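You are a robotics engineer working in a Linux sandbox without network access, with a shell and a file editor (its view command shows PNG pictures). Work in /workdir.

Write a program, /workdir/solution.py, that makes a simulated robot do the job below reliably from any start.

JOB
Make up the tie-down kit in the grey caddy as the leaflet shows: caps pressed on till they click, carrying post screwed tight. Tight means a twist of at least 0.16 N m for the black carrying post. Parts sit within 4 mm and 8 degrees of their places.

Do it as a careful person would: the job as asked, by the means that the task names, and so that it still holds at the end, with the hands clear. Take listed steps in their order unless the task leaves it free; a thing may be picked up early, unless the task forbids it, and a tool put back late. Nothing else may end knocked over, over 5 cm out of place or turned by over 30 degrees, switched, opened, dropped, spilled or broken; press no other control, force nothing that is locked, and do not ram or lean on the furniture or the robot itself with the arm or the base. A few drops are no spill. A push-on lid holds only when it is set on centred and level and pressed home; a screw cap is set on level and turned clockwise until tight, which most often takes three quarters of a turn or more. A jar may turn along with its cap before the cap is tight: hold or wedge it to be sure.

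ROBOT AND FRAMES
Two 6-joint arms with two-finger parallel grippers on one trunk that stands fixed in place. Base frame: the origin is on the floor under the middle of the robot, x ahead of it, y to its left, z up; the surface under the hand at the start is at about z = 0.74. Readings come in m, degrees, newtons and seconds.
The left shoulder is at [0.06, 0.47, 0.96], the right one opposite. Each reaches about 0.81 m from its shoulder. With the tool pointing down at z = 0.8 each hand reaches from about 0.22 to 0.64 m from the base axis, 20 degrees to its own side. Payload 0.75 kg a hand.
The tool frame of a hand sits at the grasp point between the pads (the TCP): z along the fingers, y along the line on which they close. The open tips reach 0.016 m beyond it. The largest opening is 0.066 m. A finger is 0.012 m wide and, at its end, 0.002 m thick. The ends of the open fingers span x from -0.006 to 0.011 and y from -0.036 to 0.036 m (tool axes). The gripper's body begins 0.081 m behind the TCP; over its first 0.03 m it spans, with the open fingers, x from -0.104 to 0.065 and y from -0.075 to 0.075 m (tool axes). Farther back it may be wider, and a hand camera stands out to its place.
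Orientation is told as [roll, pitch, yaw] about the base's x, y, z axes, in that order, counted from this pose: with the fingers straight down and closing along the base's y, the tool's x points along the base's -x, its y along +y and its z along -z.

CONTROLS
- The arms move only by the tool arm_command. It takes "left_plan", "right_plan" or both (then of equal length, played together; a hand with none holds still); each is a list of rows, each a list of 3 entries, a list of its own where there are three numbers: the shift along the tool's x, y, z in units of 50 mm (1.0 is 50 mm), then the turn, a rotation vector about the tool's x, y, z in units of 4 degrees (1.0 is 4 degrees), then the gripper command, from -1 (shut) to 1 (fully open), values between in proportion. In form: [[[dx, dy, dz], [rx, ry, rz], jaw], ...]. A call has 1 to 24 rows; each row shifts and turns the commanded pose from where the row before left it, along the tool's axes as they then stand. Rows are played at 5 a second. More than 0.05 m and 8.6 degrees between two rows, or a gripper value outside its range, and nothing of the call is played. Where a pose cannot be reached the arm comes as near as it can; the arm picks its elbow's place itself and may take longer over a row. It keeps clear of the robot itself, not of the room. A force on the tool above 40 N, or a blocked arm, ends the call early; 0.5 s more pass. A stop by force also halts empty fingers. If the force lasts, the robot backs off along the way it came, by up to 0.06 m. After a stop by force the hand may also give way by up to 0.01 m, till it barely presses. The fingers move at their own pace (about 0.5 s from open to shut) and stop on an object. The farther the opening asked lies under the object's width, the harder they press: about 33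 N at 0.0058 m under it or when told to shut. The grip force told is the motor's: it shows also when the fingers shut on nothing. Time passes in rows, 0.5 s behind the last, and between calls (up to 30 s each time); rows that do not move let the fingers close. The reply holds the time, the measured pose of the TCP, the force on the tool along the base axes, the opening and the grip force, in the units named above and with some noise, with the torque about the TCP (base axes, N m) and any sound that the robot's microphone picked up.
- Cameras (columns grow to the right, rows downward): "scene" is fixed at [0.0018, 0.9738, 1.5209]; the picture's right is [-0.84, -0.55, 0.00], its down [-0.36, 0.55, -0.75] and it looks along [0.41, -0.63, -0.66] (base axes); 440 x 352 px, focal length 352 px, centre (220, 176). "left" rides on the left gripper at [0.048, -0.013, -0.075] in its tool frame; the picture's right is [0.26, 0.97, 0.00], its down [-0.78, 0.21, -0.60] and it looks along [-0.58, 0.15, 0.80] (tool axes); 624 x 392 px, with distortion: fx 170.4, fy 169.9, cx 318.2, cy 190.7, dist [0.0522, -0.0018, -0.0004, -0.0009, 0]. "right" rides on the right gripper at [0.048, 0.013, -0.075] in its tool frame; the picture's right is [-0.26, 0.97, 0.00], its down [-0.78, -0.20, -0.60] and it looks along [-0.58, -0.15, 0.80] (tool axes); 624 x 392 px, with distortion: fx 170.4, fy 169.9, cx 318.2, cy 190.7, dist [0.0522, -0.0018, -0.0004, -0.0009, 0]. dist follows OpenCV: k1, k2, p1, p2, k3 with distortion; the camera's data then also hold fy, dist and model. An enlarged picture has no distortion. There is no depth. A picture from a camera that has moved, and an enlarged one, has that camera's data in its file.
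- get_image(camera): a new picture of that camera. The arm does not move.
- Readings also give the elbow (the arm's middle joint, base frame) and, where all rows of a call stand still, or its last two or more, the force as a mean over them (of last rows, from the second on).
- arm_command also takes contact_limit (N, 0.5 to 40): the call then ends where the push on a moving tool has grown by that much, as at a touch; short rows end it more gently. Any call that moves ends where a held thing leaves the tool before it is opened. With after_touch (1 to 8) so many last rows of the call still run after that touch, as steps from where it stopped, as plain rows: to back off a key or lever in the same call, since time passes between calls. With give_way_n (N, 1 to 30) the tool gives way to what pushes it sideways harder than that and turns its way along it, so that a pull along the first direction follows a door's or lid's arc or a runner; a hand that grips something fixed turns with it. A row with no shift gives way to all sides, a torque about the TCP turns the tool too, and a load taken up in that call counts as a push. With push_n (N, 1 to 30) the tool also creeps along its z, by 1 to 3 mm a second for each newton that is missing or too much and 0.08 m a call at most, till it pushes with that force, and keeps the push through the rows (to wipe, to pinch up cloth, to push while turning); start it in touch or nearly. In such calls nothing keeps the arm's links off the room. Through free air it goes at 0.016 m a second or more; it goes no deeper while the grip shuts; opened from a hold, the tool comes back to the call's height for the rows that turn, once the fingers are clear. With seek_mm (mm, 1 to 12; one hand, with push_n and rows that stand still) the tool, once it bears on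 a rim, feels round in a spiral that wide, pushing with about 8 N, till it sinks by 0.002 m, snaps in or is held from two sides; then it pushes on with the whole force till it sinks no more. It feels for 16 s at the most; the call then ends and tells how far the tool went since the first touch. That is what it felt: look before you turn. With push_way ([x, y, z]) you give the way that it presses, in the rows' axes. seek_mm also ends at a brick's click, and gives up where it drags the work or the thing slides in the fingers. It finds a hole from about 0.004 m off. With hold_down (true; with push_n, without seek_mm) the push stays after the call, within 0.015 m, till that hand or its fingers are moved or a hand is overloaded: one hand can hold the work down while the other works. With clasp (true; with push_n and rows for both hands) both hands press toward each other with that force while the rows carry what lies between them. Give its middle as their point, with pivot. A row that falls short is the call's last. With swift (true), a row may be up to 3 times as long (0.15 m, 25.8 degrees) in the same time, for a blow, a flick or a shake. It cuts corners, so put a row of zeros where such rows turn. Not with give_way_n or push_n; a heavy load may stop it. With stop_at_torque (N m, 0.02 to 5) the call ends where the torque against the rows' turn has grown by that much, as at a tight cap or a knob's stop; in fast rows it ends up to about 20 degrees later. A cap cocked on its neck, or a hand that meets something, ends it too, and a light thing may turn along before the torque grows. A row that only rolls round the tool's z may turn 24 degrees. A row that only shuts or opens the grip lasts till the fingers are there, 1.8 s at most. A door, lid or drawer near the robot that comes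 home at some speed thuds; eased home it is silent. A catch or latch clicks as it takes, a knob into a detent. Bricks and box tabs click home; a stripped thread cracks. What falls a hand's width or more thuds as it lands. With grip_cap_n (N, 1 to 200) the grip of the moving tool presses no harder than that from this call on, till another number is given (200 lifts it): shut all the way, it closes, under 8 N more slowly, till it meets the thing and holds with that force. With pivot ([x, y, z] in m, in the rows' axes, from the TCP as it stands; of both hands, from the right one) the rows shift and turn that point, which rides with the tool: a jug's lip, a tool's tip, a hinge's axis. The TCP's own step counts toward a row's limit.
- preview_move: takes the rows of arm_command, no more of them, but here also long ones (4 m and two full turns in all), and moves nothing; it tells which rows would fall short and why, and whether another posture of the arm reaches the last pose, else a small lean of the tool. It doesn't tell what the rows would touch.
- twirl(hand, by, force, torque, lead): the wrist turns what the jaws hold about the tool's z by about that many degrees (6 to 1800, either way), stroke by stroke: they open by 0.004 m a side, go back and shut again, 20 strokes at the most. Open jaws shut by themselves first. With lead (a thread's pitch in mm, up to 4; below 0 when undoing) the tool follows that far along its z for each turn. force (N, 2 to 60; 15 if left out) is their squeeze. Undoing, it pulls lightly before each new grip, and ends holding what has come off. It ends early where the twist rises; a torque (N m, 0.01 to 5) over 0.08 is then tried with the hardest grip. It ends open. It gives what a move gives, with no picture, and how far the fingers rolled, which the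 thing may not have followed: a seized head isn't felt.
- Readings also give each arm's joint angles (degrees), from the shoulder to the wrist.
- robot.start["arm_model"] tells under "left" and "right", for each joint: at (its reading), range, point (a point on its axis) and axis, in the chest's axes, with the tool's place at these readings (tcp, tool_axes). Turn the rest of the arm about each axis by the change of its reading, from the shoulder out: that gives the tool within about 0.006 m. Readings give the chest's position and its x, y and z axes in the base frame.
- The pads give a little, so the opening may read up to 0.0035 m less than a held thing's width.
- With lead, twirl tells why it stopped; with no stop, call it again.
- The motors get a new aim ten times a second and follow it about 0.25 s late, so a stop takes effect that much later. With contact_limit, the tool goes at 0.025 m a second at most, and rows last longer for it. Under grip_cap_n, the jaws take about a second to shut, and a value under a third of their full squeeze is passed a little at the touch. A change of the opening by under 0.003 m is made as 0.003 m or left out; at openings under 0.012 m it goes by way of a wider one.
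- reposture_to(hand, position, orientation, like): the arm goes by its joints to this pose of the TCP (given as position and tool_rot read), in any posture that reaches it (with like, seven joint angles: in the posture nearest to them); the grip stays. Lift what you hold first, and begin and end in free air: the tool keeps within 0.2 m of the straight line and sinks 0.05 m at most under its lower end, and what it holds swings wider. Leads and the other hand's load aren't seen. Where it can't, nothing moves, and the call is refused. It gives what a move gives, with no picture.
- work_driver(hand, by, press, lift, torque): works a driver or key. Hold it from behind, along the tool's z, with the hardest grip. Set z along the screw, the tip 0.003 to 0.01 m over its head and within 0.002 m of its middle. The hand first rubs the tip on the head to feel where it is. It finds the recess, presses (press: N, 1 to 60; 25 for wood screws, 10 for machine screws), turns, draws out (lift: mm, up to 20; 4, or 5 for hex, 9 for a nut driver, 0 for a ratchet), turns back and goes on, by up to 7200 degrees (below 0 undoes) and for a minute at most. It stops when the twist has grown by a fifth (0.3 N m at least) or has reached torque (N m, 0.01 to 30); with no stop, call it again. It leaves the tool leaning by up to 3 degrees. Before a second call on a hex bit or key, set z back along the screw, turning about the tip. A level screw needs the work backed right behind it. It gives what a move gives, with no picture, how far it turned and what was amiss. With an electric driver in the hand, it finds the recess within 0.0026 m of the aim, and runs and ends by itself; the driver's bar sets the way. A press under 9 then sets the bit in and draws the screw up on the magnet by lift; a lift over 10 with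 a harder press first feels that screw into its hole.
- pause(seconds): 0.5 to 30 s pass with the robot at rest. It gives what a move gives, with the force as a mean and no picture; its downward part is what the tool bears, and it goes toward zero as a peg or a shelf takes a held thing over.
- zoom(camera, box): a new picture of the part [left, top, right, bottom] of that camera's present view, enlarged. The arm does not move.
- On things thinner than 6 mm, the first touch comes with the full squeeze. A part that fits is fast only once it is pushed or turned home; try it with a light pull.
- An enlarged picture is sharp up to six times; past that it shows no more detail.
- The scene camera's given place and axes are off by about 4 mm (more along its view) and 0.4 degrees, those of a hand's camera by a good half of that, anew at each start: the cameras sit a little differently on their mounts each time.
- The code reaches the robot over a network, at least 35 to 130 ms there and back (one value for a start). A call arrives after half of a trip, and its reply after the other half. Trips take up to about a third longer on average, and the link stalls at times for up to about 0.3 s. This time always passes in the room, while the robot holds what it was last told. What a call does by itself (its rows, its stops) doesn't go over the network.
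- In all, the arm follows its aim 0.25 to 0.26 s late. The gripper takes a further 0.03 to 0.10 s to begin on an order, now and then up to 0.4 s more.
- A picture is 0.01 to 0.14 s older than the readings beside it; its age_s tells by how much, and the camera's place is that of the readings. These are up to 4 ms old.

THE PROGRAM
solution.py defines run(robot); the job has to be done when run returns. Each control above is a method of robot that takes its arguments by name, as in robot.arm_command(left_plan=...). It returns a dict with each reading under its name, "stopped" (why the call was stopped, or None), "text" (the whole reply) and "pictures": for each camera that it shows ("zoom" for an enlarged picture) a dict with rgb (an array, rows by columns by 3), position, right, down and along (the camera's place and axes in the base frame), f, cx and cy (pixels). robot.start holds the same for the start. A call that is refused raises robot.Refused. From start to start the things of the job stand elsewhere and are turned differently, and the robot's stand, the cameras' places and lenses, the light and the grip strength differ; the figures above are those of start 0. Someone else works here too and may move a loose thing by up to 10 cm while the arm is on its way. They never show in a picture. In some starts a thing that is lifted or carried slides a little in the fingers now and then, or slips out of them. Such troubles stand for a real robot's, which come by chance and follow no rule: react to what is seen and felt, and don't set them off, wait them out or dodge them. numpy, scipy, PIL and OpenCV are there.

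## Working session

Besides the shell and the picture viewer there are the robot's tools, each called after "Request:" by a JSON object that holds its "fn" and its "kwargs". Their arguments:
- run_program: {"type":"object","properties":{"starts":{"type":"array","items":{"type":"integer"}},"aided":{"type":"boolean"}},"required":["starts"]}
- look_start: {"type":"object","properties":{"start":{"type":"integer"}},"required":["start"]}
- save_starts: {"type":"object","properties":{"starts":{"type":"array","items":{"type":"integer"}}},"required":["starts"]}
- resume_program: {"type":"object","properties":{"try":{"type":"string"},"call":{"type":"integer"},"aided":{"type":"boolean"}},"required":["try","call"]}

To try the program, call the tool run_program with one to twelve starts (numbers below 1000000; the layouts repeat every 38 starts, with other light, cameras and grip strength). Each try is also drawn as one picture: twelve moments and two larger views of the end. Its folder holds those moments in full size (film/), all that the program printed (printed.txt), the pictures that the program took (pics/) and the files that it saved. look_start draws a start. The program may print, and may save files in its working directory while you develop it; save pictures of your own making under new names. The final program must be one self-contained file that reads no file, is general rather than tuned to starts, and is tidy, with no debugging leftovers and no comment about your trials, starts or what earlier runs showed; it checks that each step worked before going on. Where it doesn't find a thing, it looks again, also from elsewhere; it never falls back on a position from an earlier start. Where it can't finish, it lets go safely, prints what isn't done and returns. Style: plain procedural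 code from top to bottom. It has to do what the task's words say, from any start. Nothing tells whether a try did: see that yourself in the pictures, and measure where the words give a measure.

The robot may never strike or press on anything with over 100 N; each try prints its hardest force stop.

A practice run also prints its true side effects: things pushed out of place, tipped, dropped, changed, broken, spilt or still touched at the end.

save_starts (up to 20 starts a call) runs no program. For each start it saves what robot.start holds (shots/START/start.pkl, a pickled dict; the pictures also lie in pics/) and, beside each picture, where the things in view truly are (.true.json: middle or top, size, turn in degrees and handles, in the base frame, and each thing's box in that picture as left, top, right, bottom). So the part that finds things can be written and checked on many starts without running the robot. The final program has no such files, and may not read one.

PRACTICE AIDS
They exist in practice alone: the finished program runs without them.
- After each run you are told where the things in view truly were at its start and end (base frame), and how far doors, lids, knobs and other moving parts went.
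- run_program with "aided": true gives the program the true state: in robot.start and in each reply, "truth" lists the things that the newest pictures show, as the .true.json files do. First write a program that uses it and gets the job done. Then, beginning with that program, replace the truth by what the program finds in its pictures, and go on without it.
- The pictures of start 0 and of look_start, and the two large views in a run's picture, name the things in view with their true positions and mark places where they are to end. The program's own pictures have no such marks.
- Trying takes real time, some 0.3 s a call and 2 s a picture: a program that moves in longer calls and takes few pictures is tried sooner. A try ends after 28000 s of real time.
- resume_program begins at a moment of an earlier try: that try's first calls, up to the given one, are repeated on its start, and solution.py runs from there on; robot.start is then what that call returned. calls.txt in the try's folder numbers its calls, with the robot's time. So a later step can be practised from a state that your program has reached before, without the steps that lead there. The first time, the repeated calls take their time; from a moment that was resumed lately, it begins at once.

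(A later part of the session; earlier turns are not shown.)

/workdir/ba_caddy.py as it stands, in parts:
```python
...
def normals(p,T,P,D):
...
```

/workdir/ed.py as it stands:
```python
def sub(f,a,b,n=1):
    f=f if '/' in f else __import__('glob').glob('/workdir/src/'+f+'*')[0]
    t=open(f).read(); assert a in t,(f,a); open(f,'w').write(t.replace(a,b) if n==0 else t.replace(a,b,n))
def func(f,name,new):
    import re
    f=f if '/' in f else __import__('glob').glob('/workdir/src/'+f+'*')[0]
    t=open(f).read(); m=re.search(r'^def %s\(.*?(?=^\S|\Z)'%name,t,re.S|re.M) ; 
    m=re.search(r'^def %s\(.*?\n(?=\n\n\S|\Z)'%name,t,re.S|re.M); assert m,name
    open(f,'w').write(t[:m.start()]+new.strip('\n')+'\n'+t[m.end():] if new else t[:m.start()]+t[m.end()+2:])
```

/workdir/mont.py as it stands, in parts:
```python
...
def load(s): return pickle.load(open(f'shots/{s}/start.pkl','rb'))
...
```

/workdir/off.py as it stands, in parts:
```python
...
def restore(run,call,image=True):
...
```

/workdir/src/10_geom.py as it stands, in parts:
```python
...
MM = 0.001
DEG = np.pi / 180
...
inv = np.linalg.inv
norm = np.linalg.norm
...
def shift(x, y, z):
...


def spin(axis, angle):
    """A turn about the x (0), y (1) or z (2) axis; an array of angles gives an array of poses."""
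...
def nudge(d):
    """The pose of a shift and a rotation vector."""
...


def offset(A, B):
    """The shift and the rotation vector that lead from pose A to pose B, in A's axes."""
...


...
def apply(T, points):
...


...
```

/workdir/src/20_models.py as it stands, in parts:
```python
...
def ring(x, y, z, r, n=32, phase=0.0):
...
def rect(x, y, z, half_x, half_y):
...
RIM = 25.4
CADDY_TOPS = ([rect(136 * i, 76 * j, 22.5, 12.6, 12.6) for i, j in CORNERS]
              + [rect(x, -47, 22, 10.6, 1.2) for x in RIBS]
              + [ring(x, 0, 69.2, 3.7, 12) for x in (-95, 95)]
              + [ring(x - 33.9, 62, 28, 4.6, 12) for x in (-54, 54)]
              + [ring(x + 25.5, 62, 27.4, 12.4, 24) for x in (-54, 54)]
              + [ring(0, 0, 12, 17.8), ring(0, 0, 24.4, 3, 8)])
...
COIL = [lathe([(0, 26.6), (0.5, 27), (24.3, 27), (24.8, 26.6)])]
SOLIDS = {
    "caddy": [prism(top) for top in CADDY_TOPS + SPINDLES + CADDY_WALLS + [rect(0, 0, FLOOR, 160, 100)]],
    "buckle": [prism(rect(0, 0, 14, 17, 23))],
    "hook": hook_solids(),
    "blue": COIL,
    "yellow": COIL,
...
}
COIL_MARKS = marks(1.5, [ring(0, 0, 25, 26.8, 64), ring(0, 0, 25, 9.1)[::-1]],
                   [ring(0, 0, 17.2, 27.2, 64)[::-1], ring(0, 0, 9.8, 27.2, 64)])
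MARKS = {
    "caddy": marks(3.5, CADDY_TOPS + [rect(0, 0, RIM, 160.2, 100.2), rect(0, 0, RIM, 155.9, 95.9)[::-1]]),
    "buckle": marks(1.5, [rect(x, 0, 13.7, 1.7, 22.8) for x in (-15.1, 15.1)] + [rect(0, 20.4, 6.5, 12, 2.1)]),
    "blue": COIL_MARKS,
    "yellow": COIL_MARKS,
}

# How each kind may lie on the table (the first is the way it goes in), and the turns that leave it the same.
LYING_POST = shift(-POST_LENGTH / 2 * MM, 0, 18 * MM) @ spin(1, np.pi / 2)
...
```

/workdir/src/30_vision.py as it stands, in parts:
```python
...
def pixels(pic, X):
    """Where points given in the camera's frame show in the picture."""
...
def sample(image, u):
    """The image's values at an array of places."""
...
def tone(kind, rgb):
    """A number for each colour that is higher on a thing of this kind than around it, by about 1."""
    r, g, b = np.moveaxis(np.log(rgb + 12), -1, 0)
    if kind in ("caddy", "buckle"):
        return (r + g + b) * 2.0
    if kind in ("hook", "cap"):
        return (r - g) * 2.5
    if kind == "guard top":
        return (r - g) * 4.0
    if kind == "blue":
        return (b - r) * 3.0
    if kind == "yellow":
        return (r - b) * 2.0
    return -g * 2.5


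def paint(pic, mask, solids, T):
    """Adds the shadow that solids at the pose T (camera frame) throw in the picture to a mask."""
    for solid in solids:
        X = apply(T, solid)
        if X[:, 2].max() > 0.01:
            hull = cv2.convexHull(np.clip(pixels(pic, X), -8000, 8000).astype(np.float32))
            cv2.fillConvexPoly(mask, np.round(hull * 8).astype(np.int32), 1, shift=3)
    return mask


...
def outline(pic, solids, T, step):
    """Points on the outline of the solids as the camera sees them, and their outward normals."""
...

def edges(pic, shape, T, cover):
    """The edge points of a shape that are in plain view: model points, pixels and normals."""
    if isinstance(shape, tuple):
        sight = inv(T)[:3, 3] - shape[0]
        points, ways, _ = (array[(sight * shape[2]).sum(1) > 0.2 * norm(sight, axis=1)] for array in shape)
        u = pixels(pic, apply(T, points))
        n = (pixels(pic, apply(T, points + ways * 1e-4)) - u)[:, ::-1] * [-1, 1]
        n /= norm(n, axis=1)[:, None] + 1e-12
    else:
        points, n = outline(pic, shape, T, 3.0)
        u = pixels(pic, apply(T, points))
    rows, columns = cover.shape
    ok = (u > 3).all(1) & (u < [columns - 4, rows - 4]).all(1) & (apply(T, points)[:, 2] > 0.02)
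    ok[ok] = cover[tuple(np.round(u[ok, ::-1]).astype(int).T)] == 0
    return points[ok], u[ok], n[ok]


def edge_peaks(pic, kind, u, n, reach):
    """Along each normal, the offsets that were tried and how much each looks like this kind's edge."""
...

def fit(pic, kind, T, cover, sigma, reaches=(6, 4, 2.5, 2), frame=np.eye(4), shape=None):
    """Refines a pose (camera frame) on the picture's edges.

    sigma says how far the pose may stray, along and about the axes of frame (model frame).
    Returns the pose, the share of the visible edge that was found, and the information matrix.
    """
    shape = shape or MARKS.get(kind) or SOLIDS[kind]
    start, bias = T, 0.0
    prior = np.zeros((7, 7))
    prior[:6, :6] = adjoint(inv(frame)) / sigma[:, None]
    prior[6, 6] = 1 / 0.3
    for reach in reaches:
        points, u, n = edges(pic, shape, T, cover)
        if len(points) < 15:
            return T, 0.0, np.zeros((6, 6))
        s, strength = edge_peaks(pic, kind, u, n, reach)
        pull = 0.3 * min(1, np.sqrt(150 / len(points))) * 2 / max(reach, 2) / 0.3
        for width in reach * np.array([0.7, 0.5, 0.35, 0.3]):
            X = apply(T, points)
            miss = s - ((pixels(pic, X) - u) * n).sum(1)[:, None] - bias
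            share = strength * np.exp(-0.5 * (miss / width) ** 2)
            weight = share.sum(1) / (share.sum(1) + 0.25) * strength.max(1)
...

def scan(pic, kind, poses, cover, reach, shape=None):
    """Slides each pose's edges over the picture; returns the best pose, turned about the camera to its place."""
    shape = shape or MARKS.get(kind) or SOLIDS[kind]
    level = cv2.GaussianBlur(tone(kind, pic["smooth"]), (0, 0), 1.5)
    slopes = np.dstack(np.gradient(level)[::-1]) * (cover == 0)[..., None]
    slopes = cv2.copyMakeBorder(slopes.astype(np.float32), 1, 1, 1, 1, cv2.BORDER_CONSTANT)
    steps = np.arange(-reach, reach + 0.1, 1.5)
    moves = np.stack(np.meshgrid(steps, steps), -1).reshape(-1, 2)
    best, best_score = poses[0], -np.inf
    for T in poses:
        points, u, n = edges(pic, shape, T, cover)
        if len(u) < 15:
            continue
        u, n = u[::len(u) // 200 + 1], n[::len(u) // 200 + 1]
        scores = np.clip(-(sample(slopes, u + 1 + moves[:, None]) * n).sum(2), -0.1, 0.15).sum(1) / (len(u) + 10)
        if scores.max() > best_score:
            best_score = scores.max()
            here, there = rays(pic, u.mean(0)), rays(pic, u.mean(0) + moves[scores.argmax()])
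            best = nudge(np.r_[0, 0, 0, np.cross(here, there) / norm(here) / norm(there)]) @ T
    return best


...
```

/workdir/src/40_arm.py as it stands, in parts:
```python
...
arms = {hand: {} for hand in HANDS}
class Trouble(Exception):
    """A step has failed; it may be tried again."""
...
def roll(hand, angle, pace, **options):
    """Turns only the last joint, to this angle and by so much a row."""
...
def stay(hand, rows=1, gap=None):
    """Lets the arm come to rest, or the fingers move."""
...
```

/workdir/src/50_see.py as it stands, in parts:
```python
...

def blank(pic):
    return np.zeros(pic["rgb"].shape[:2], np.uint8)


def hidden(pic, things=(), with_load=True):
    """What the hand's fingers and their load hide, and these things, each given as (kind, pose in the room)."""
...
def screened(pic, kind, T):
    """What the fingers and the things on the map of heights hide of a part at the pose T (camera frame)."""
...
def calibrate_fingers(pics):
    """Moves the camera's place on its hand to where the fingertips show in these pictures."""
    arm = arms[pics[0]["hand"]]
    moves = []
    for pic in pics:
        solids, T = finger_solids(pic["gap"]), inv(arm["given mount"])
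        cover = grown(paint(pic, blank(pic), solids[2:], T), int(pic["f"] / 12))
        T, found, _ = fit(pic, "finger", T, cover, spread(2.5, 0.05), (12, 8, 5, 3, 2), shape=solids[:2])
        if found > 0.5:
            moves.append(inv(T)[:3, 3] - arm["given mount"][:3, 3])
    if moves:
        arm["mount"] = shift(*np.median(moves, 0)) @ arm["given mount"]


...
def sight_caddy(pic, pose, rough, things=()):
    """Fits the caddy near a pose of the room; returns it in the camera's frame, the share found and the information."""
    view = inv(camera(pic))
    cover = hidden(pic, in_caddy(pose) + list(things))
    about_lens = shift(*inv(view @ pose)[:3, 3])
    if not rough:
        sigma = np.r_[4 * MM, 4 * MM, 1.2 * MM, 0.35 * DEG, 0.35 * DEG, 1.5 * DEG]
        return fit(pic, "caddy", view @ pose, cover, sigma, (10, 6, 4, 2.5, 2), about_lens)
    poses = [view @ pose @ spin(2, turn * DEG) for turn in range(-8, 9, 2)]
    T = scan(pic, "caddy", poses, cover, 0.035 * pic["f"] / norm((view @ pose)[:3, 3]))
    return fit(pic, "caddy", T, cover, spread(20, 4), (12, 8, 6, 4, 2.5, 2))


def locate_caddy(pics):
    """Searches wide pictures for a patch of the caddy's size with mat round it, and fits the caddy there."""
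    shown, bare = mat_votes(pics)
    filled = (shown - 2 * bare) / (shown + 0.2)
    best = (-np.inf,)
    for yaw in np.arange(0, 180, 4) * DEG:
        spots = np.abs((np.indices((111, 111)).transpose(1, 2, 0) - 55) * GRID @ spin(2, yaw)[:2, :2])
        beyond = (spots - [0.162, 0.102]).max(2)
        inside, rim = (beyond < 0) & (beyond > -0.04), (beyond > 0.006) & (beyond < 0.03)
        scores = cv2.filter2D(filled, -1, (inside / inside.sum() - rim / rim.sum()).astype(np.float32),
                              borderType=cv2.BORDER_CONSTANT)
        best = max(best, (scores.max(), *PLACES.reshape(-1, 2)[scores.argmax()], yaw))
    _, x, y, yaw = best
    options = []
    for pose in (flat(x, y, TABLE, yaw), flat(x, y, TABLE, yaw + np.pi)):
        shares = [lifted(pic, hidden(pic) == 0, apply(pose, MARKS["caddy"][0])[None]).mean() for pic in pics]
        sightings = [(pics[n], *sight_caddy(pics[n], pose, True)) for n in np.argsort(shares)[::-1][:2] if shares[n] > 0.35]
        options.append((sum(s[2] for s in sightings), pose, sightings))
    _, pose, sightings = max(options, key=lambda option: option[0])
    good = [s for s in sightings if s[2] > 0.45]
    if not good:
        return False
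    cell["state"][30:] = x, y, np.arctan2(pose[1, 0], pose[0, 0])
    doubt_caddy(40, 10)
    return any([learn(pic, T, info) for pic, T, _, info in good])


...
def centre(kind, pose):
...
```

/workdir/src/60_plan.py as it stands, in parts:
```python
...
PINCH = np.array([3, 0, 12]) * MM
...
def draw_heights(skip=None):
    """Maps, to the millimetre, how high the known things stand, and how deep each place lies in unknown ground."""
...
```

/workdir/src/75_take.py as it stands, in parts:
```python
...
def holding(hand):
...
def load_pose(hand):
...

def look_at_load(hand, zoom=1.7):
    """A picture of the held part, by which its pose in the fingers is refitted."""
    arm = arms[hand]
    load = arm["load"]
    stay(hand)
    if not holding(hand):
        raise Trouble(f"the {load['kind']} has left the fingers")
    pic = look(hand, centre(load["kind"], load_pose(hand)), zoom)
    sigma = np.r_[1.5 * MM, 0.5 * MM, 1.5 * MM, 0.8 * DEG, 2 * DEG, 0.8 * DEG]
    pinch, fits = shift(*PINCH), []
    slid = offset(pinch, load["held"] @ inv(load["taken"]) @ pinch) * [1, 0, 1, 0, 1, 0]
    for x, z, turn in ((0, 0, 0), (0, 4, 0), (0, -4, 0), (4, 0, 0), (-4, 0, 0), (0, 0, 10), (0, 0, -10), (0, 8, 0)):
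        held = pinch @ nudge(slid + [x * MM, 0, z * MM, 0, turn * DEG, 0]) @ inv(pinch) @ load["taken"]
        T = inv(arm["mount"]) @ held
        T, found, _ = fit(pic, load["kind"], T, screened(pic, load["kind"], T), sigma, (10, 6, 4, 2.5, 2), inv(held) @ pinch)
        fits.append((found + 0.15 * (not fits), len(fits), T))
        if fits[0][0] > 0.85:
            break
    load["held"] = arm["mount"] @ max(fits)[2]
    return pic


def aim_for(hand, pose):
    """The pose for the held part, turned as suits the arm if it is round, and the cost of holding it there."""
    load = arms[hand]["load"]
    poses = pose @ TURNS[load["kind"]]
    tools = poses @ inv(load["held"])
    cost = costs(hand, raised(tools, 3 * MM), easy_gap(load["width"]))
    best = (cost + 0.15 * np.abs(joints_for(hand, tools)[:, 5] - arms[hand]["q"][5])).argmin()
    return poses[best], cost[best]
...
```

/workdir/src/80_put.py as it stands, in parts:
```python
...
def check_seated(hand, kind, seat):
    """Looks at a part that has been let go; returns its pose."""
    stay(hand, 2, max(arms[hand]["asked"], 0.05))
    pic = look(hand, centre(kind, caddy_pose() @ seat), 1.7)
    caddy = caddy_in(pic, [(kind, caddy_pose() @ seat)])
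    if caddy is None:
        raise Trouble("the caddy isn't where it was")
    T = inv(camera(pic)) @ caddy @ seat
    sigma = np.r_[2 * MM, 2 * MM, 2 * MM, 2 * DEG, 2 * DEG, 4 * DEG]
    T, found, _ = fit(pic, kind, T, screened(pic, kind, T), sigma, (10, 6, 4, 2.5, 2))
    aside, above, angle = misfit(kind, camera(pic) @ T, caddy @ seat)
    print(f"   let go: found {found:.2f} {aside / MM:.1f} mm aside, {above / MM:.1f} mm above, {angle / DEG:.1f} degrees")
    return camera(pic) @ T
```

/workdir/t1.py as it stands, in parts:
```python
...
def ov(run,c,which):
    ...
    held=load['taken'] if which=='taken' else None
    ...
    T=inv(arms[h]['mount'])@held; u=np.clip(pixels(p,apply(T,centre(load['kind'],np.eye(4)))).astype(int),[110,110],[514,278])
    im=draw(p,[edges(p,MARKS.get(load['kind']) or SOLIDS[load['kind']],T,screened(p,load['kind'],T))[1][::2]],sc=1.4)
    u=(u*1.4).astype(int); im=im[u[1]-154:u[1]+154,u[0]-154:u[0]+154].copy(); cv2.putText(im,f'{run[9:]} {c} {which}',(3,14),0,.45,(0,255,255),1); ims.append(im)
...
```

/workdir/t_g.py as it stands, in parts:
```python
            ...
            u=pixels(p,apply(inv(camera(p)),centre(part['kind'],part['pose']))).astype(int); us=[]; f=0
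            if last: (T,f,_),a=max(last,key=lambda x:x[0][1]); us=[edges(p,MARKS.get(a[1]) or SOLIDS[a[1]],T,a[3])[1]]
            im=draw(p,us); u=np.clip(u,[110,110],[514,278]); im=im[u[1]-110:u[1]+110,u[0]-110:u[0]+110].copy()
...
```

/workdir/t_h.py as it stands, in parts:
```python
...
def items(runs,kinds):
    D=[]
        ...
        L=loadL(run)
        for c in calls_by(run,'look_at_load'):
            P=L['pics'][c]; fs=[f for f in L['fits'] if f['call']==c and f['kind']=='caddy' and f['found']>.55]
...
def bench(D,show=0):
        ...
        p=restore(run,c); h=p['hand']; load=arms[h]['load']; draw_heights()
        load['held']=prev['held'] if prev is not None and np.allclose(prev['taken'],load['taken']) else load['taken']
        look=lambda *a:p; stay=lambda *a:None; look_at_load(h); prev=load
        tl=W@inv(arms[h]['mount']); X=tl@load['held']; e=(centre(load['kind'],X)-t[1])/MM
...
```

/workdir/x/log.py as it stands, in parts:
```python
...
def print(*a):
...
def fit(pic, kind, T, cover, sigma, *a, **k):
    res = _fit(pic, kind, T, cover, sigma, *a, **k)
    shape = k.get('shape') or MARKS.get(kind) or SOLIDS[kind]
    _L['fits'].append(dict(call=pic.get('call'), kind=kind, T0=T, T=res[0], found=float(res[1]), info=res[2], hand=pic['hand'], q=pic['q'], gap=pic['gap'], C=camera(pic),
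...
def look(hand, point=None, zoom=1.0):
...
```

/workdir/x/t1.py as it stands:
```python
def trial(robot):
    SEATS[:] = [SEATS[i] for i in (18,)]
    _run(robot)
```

View /workdir/v/a.png

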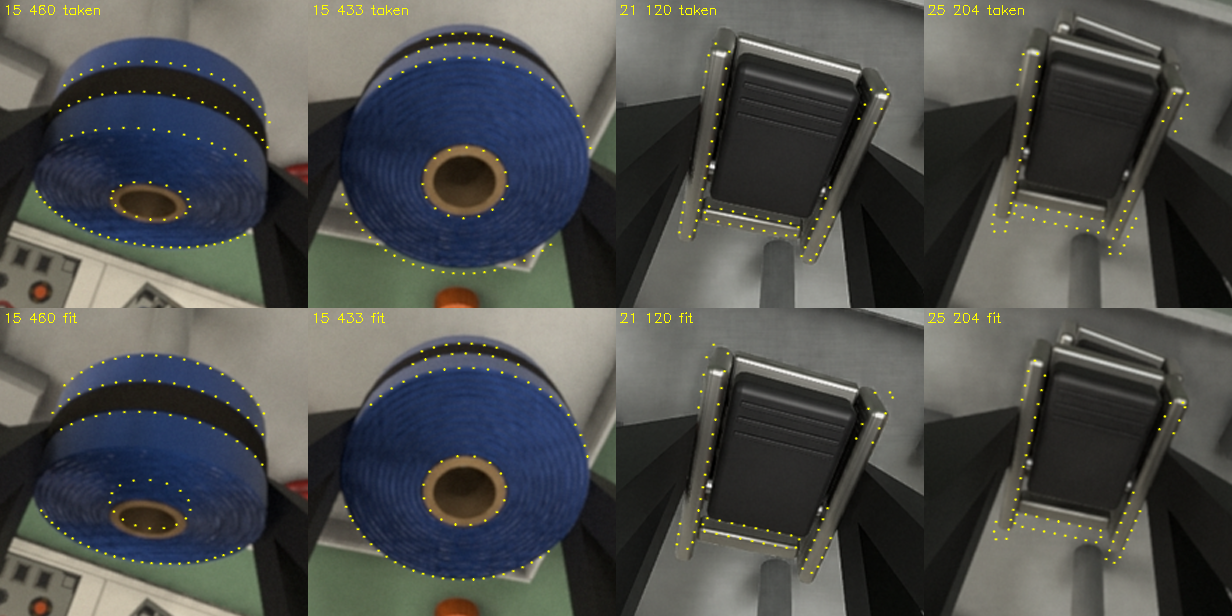

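```bash
cd /workdir && python3 - <<'E'
from ed import *
func('20','marks','''
def marks(step, on_top=(), round_side=(), strokes=()):
    """Points on edges, their directions and the way they face; the pattern's own tone lies to their left.

    Loops are closed and face up or outward; a stroke is given by its two ends and the way it faces.
    """
    strokes = [np.array(stroke) * MM for stroke in strokes]
    for n, loop in enumerate([*on_top, *round_side]):
        strokes += [(a, b, [0, 0, 1] if n < len(on_top) else (a + b) * [1, 1, 0]) for a, b in zip(loop, np.roll(loop, -1, 0))]
    found = []
    for a, b, facing in strokes:
        count = max(1, round(norm(b - a) / (step * MM)))
        found += [(a + (b - a) * (i + 0.5) / count, (b - a) / norm(b - a), facing / norm(facing)) for i in range(count)]
    return np.array(found).reshape(-1, 3, 3).transpose(1, 0, 2)
''')
t=open('src/20_models.py').read()
a=t.index('COIL_MARKS ='); b=t.index('# How each kind may lie')
t=t[:a]+'''
# What is matched against pictures: the outline of some solids, and marked edges.
PATTERNS = {kind: (solids, marks(1)) for kind, solids in SOLIDS.items()}
PATTERNS["caddy"] = [], marks(3.5, CADDY_TOPS + [rect(0, 0, RIM, 160.2, 100.2), rect(0, 0, RIM, 155.9, 95.9)[::-1]])
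PATTERNS["buckle"] = [], marks(1.5, [rect(x, 0, 13.7, 1.7, 22.8) for x in (-15.1, 15.1)] + [rect(0, 20.4, 6.5, 12, 2.1)])
PATTERNS["lever"] = [], marks(0.7, strokes=[
    ((13.4, -20, 13.7), (13.4, 11, 13.7), (0, 0, 1)), ((-13.4, 11, 13.7), (-13.4, -20, 13.7), (0, 0, 1)),
    ((11, 12.7, 12.5), (-11, 12.7, 12.5), (0, -1, 0)), ((-11, -21, 4), (11, -21, 4), (0, -1, 0.3)),
    ((-11, -21, 12.5), (11, -21, 12.5), (0, 1, 0)), ((11, 10.3, 5.5), (-11, 10.3, 5.5), (0, 1, 0.3))])
PATTERNS["blue"] = PATTERNS["yellow"] = COIL, marks(
    1.2, [ring(0, 0, 25, 9.1, 64)[::-1]], [ring(0, 0, 17.2, 27.2, 64)[::-1], ring(0, 0, 9.8, 27.2, 64)])
CADDY_POINTS = PATTERNS["caddy"][1][0]

'''+t[b:]
open('src/20_models.py','w').write(t)
func('30','edges','''
def edges(pic, pattern, T, cover):
    """The edge points of a pattern that are in plain view: model points, pixels and normals."""
    solids, marked = pattern
    sight = inv(T)[:3, 3] - marked[0]
    points, ways, _ = marked[:, (sight * marked[2]).sum(1) > 0.2 * norm(sight, axis=1)]
    n = (pixels(pic, apply(T, points + ways * 1e-4)) - pixels(pic, apply(T, points)))[:, ::-1] * [-1, 1]
    n /= norm(n, axis=1)[:, None] + 1e-12
    if solids:
        points, n = map(np.vstack, zip((points, n), outline(pic, solids, T, 3.0)))
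    u = pixels(pic, apply(T, points))
    rows, columns = cover.shape
    ok = (u > 3).all(1) & (u < [columns - 4, rows - 4]).all(1) & (apply(T, points)[:, 2] > 0.02)
    ok[ok] = cover[tuple(np.round(u[ok, ::-1]).astype(int).T)] == 0
    return points[ok], u[ok], n[ok]
''')
sub('30','frame=np.eye(4), shape=None):','frame=np.eye(4), pattern=None):')
sub('30','    shape = shape or MARKS.get(kind) or SOLIDS[kind]\n    start','    start')
sub('30','points, u, n = edges(pic, shape, T, cover)\n        if len(points)','points, u, n = edges(pic, pattern or PATTERNS[kind], T, cover)\n        if len(points)')
sub('30','cover, reach, shape=None):','cover, reach):')
sub('30','    shape = shape or MARKS.get(kind) or SOLIDS[kind]\n','')
sub('30','edges(pic, shape, T, cover)','edges(pic, PATTERNS[kind], T, cover)')
sub('30','''    if kind == "guard top":''','''    if kind == "lever":
        return -g * 1.2
    if kind == "guard top":''')
sub('50','MARKS.get(kind) or SOLIDS[kind]','PATTERNS[kind]')
sub('50','shape=solids[:2]','pattern=(solids[:2], marks(1))')
sub('50','MARKS["caddy"][0]','CADDY_POINTS'); sub('70','MARKS["caddy"][0]','CADDY_POINTS')
sub('75','''        T, found, _ = fit(pic, load["kind"], T, screened(pic, load["kind"], T), sigma''','''        T, found, _ = fit(pic, kind, T, screened(pic, kind, T), sigma''')
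sub('75','''    pinch, fits = shift(*PINCH), []''','''    kind, pinch, fits = "lever" if load["kind"] == "buckle" else load["kind"], shift(*PINCH), []''')
sub('x/log.py',"k.get('shape') or MARKS.get(kind) or SOLIDS[kind]","k.get('pattern') or PATTERNS[kind]")
for f in('./t_h.py','./t1.py'): sub(f,"MARKS.get(load['kind']) or SOLIDS[load['kind']],T,screened(p,load['kind'],T)","PATTERNS[load['kind'].replace('buckle','lever')],T,screened(p,load['kind'].replace('buckle','lever'),T)")
sub('./t_g.py',"MARKS.get(a[1]) or SOLIDS[a[1]]","PATTERNS[a[1]]")
E
cat > t2.py <<'E'
exec(open('t_h.py').read())
for k in ('blue','buckle'):
    D,first=pickle.load(open(f'v/D_{k}.pkl','rb')); print(k); bench(first); bench(D[::1+(k=='buckle')],2)
E
python3 t2.py
```

```text
blue
5 median [ 0.3   0.49  0.74 -0.31  0.  ] rms [0.56 1.09 0.77 0.41 0.  ] |x|>2: 0
23 median [-0.06  0.1   0.7  -0.35  0.  ] rms [1.08 0.82 1.3  4.59 0.  ] |x|>2: 1
buckle
13 median [ 0.73  0.06 -0.77  1.42 -0.2 ] rms [1.12 0.43 1.57 2.74 0.61] |x|>2: 0
56 median [ 0.36  0.06 -1.47  1.52 -0.33] rms [1.2  0.69 2.47 4.23 0.64] |x|>2: 6
```

View /workdir/v/a.png

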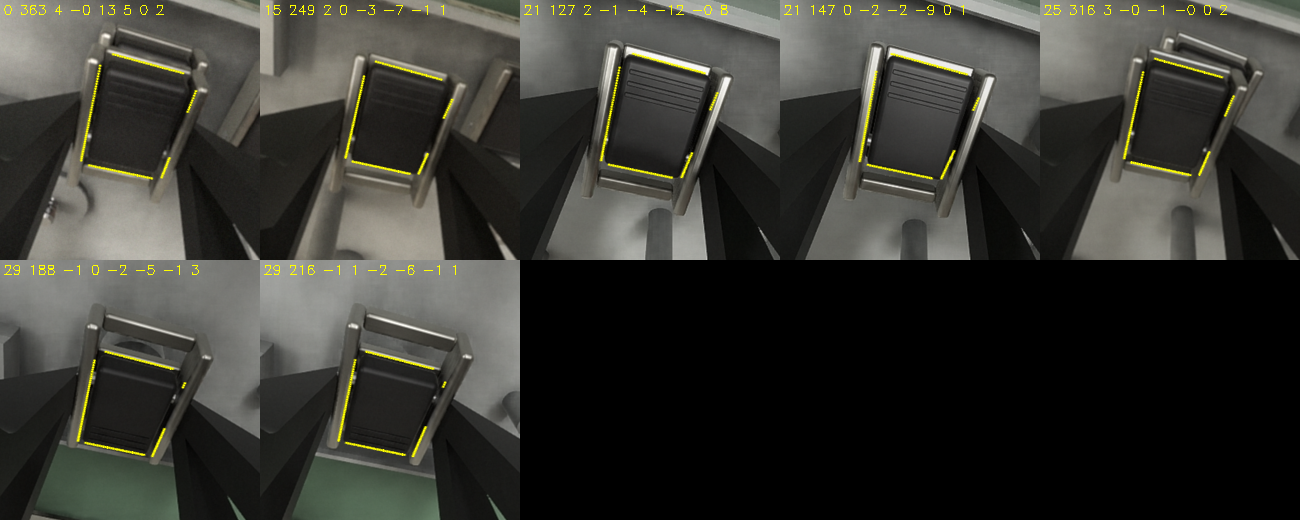

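```bash
cd /workdir && cat > t2.py <<'E'
exec(open('t_h.py').read())
D,first=pickle.load(open('v/D_buckle.pkl','rb')); R={}
M=PATTERNS['lever'][1]
for run,c,W,t in D:
    p=restore(run,c); h=p['hand']; X=W@inv(arms[h]['mount'])@p['load']['taken']
    if t[3]>2 or X[2,2]<np.cos(2.5*DEG): continue
    X=shift(*t[1]-centre('buckle',X))@X; T=inv(W)@X; draw_heights()
    pts,u,n=edges(p,PATTERNS['lever'],T,screened(p,'lever',T)); s,st=edge_peaks(p,'lever',u,n,7); off=s[np.arange(len(s)),st.argmax(1)]
    side=int(np.sign(inv(T)[1,3]))
    for name,m,ax in(('+x',pts[:,0]>.013,0),('-x',pts[:,0]<-.013,0),('+y',(abs(pts[:,0])<.012)&(pts[:,1]>0),1),('-y',(abs(pts[:,0])<.012)&(pts[:,1]<0),1)):
        m=m&(st.max(1)>.3)
        if m.sum()<8: continue
        d=np.zeros(3); d[ax]=MM; per=((pixels(p,apply(T,pts[m]+d))-u[m])*n[m]).sum(1)
        R.setdefault((side,name),[]).append(np.median(off[m]/per))
for k in sorted(R): print(k,len(R[k]),'median %.2f sd %.2f'%(np.median(R[k]),np.std(R[k])))
for s in(-1,1): print('len',np.percentile(np.array(R[s,'+y'][:min(len(R[s,'+y']),len(R[s,'-y']))])-R[s,'-y'][:min(len(R[s,'+y']),len(R[s,'-y']))],[20,50,80]))
E
python3 t2.py
```

```text
(-1, '+x') 23 median -0.26 sd 0.39
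(-1, '+y') 22 median 0.99 sd 1.81
(-1, '-x') 23 median 0.47 sd 0.46
(-1, '-y') 23 median 0.77 sd 0.77
(1, '+x') 19 median -0.08 sd 0.30
(1, '+y') 19 median 1.88 sd 0.27
(1, '-x') 19 median 0.50 sd 0.29
(1, '-y') 19 median 1.67 sd 0.55
len [-2.17 -0.05  1.21]
len [0.04 0.15 0.59]
```

```bash
cd /workdir && python3 - <<'E'
from ed import *
sub('20','13.4','13.1',0)
func('30','scan','''
def grid(step, *spans):
    """Shifts on a grid; each span is a direction with the least and the most way along it."""
    ways = np.meshgrid(*[np.arange(least, most + step / 2, step) for _, least, most in spans])
    return sum(way.reshape(-1, 1) * span[0] for way, span in zip(ways, spans))


def scan(pic, kind, poses, shifts, cover, blur):
    """Gives each pose the shift (camera frame) that lays its edges best on the picture's; returns them, the best first."""
    level = cv2.GaussianBlur(tone(kind, pic["smooth"]), (0, 0), blur) * blur
    slopes = np.dstack(np.gradient(level)[::-1]) * (cover == 0)[..., None]
    slopes = cv2.copyMakeBorder(slopes.astype(np.float32), 1, 1, 1, 1, cv2.BORDER_CONSTANT)
    results = []
    for T in poses:
        points, _, n = edges(pic, PATTERNS[kind], T, blank(pic))
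        some = slice(None, None, len(n) // 200 + 1)
        scores = np.zeros(1)
        if len(n):
            u = pixels(pic, apply(T, points[some]) + shifts[:, None])
            scores = np.clip(-(sample(slopes, u + 1) * n[some]).sum(2), -0.15, 0.22).sum(1) / (len(n[some]) + 10)
        results.append((scores.max(), shift(*shifts[scores.argmax()]) @ T))
    return [T for _, T in sorted(results, key=lambda result: -result[0])]
''')
sub('50','''def blank(pic):
    return np.zeros(pic["rgb"].shape[:2], np.uint8)


''','')
sub('30','def paint(','''def blank(pic):
    return np.zeros(pic["rgb"].shape[:2], np.uint8)


def paint(''')
sub('50','''    T = scan(pic, "caddy", poses, cover, 0.035 * pic["f"] / norm((view @ pose)[:3, 3]))
''','''    shifts = grid(1.5 * norm((view @ pose)[:3, 3]) / pic["f"], *[(view[:3, axis], -0.035, 0.035) for axis in (0, 1)])
    T = scan(pic, "caddy", poses, shifts, cover, 1.5)[0]
''')
func('75','look_at_load','''
def look_at_load(hand, zoom=1.7):
    """A picture of the held part, by which its pose in the fingers is refitted: it may have slid or swung there."""
    arm = arms[hand]
    load = arm["load"]
    stay(hand)
    if not holding(hand):
        raise Trouble(f"the {load['kind']} has left the fingers")
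    pic = look(hand, centre(load["kind"], load_pose(hand)), zoom)
    kind = "lever" if load["kind"] == "buckle" else load["kind"]
    pinch = inv(arm["mount"]) @ shift(*PINCH)

    def refit(T, mm, degrees):
        sigma = np.r_[mm * MM, 0.5 * MM, mm * MM, 0.8 * DEG, degrees * DEG, 0.8 * DEG]
        return fit(pic, kind, T, screened(pic, kind, T), sigma, (8, 5, 3.5, 2.5, 2), inv(T) @ pinch)[:2]

    T, found = refit(inv(arm["mount"]) @ load["taken"], 1.3, 0.5)
    if found < 0.8:
        poses = pinch @ spin(1, np.arange(-36, 37, 4) * DEG) @ inv(pinch) @ inv(arm["mount"]) @ load["taken"]
        shifts = grid(1 * MM, (pinch[:3, 0], -8 * MM, 8 * MM), (pinch[:3, 2], -8 * MM, 14 * MM))
        starts = scan(pic, kind, poses, shifts, hidden(pic, with_load=False), 2.5)[:3] + [T]
        moved, better = max((refit(start, 2, 2.5) for start in starts), key=lambda result: result[1])
        if better > max(found + 0.1, 0.45):
            T = moved
            slid = offset(pinch, T @ inv(load["taken"]) @ arm["mount"] @ pinch) * [1, 0, 1, 0, 1, 0]
            load["taken"] = shift(*PINCH) @ nudge(slid) @ shift(*-PINCH) @ load["taken"]
    load["held"] = arm["mount"] @ T
    return pic
''')
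sub('./t_h.py',"""        load['held']=prev['held'] if prev is not None and np.allclose(prev['taken'],load['taken']) else load['taken']
""","""        t0=load['taken']
        if prev is not None and np.allclose(prev['t0'],t0): load['taken']=prev['taken']
        load['t0']=t0
""")
E
cat > t2.py <<'E'
exec(open('t_h.py').read())
for k in ('blue','hook','guard','buckle'):
    D,first=pickle.load(open(f'v/D_{k}.pkl','rb')); print(k); bench(first); bench(D[::1+(k=='buckle')],2)
    if k=='guard': os.system('cp v/a.png v/b.png')
E
python3 t2.py; python3 -c "
import cv2,numpy as np
cv2.imwrite('v/a.png',np.vstack([cv2.imread('v/b.png')[:260],cv2.imread('v/a.png')]))"
```

```text
blue
5 median [ 0.31  0.49  0.77 -0.28  0.  ] rms [0.55 1.09 0.79 0.43 0.  ] |x|>2: 0
23 median [ 0.15  0.1   0.64 -0.33  0.  ] rms [0.74 0.85 0.91 7.37 0.  ] |x|>2: 0
hook
4 median [ 0.29 -0.31  0.64 -0.15 -0.01] rms [0.88 0.42 0.88 0.44 0.26] |x|>2: 0
14 median [ 0.05 -0.31  0.78 -0.09 -0.04] rms [0.68 0.46 1.21 0.91 0.33] |x|>2: 0
guard
8 median [  1.36  -0.65   0.08   0.51 179.4 ] rms [  3.53   0.95   2.68   7.64 179.65] |x|>2: 2
33 median [  1.19  -1.16   0.07   0.55 178.31] rms [  3.07   1.3    3.27   6.59 179.57] |x|>2: 10
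buckle
13 median [ 0.71 -0.17  0.32 -0.39 -0.33] rms [1.38 0.42 1.86 0.77 0.57] |x|>2: 2
56 median [-0.02 -0.14 -0.22  0.5  -0.22] rms [1.43 0.57 2.38 4.06 0.58] |x|>2: 10
```

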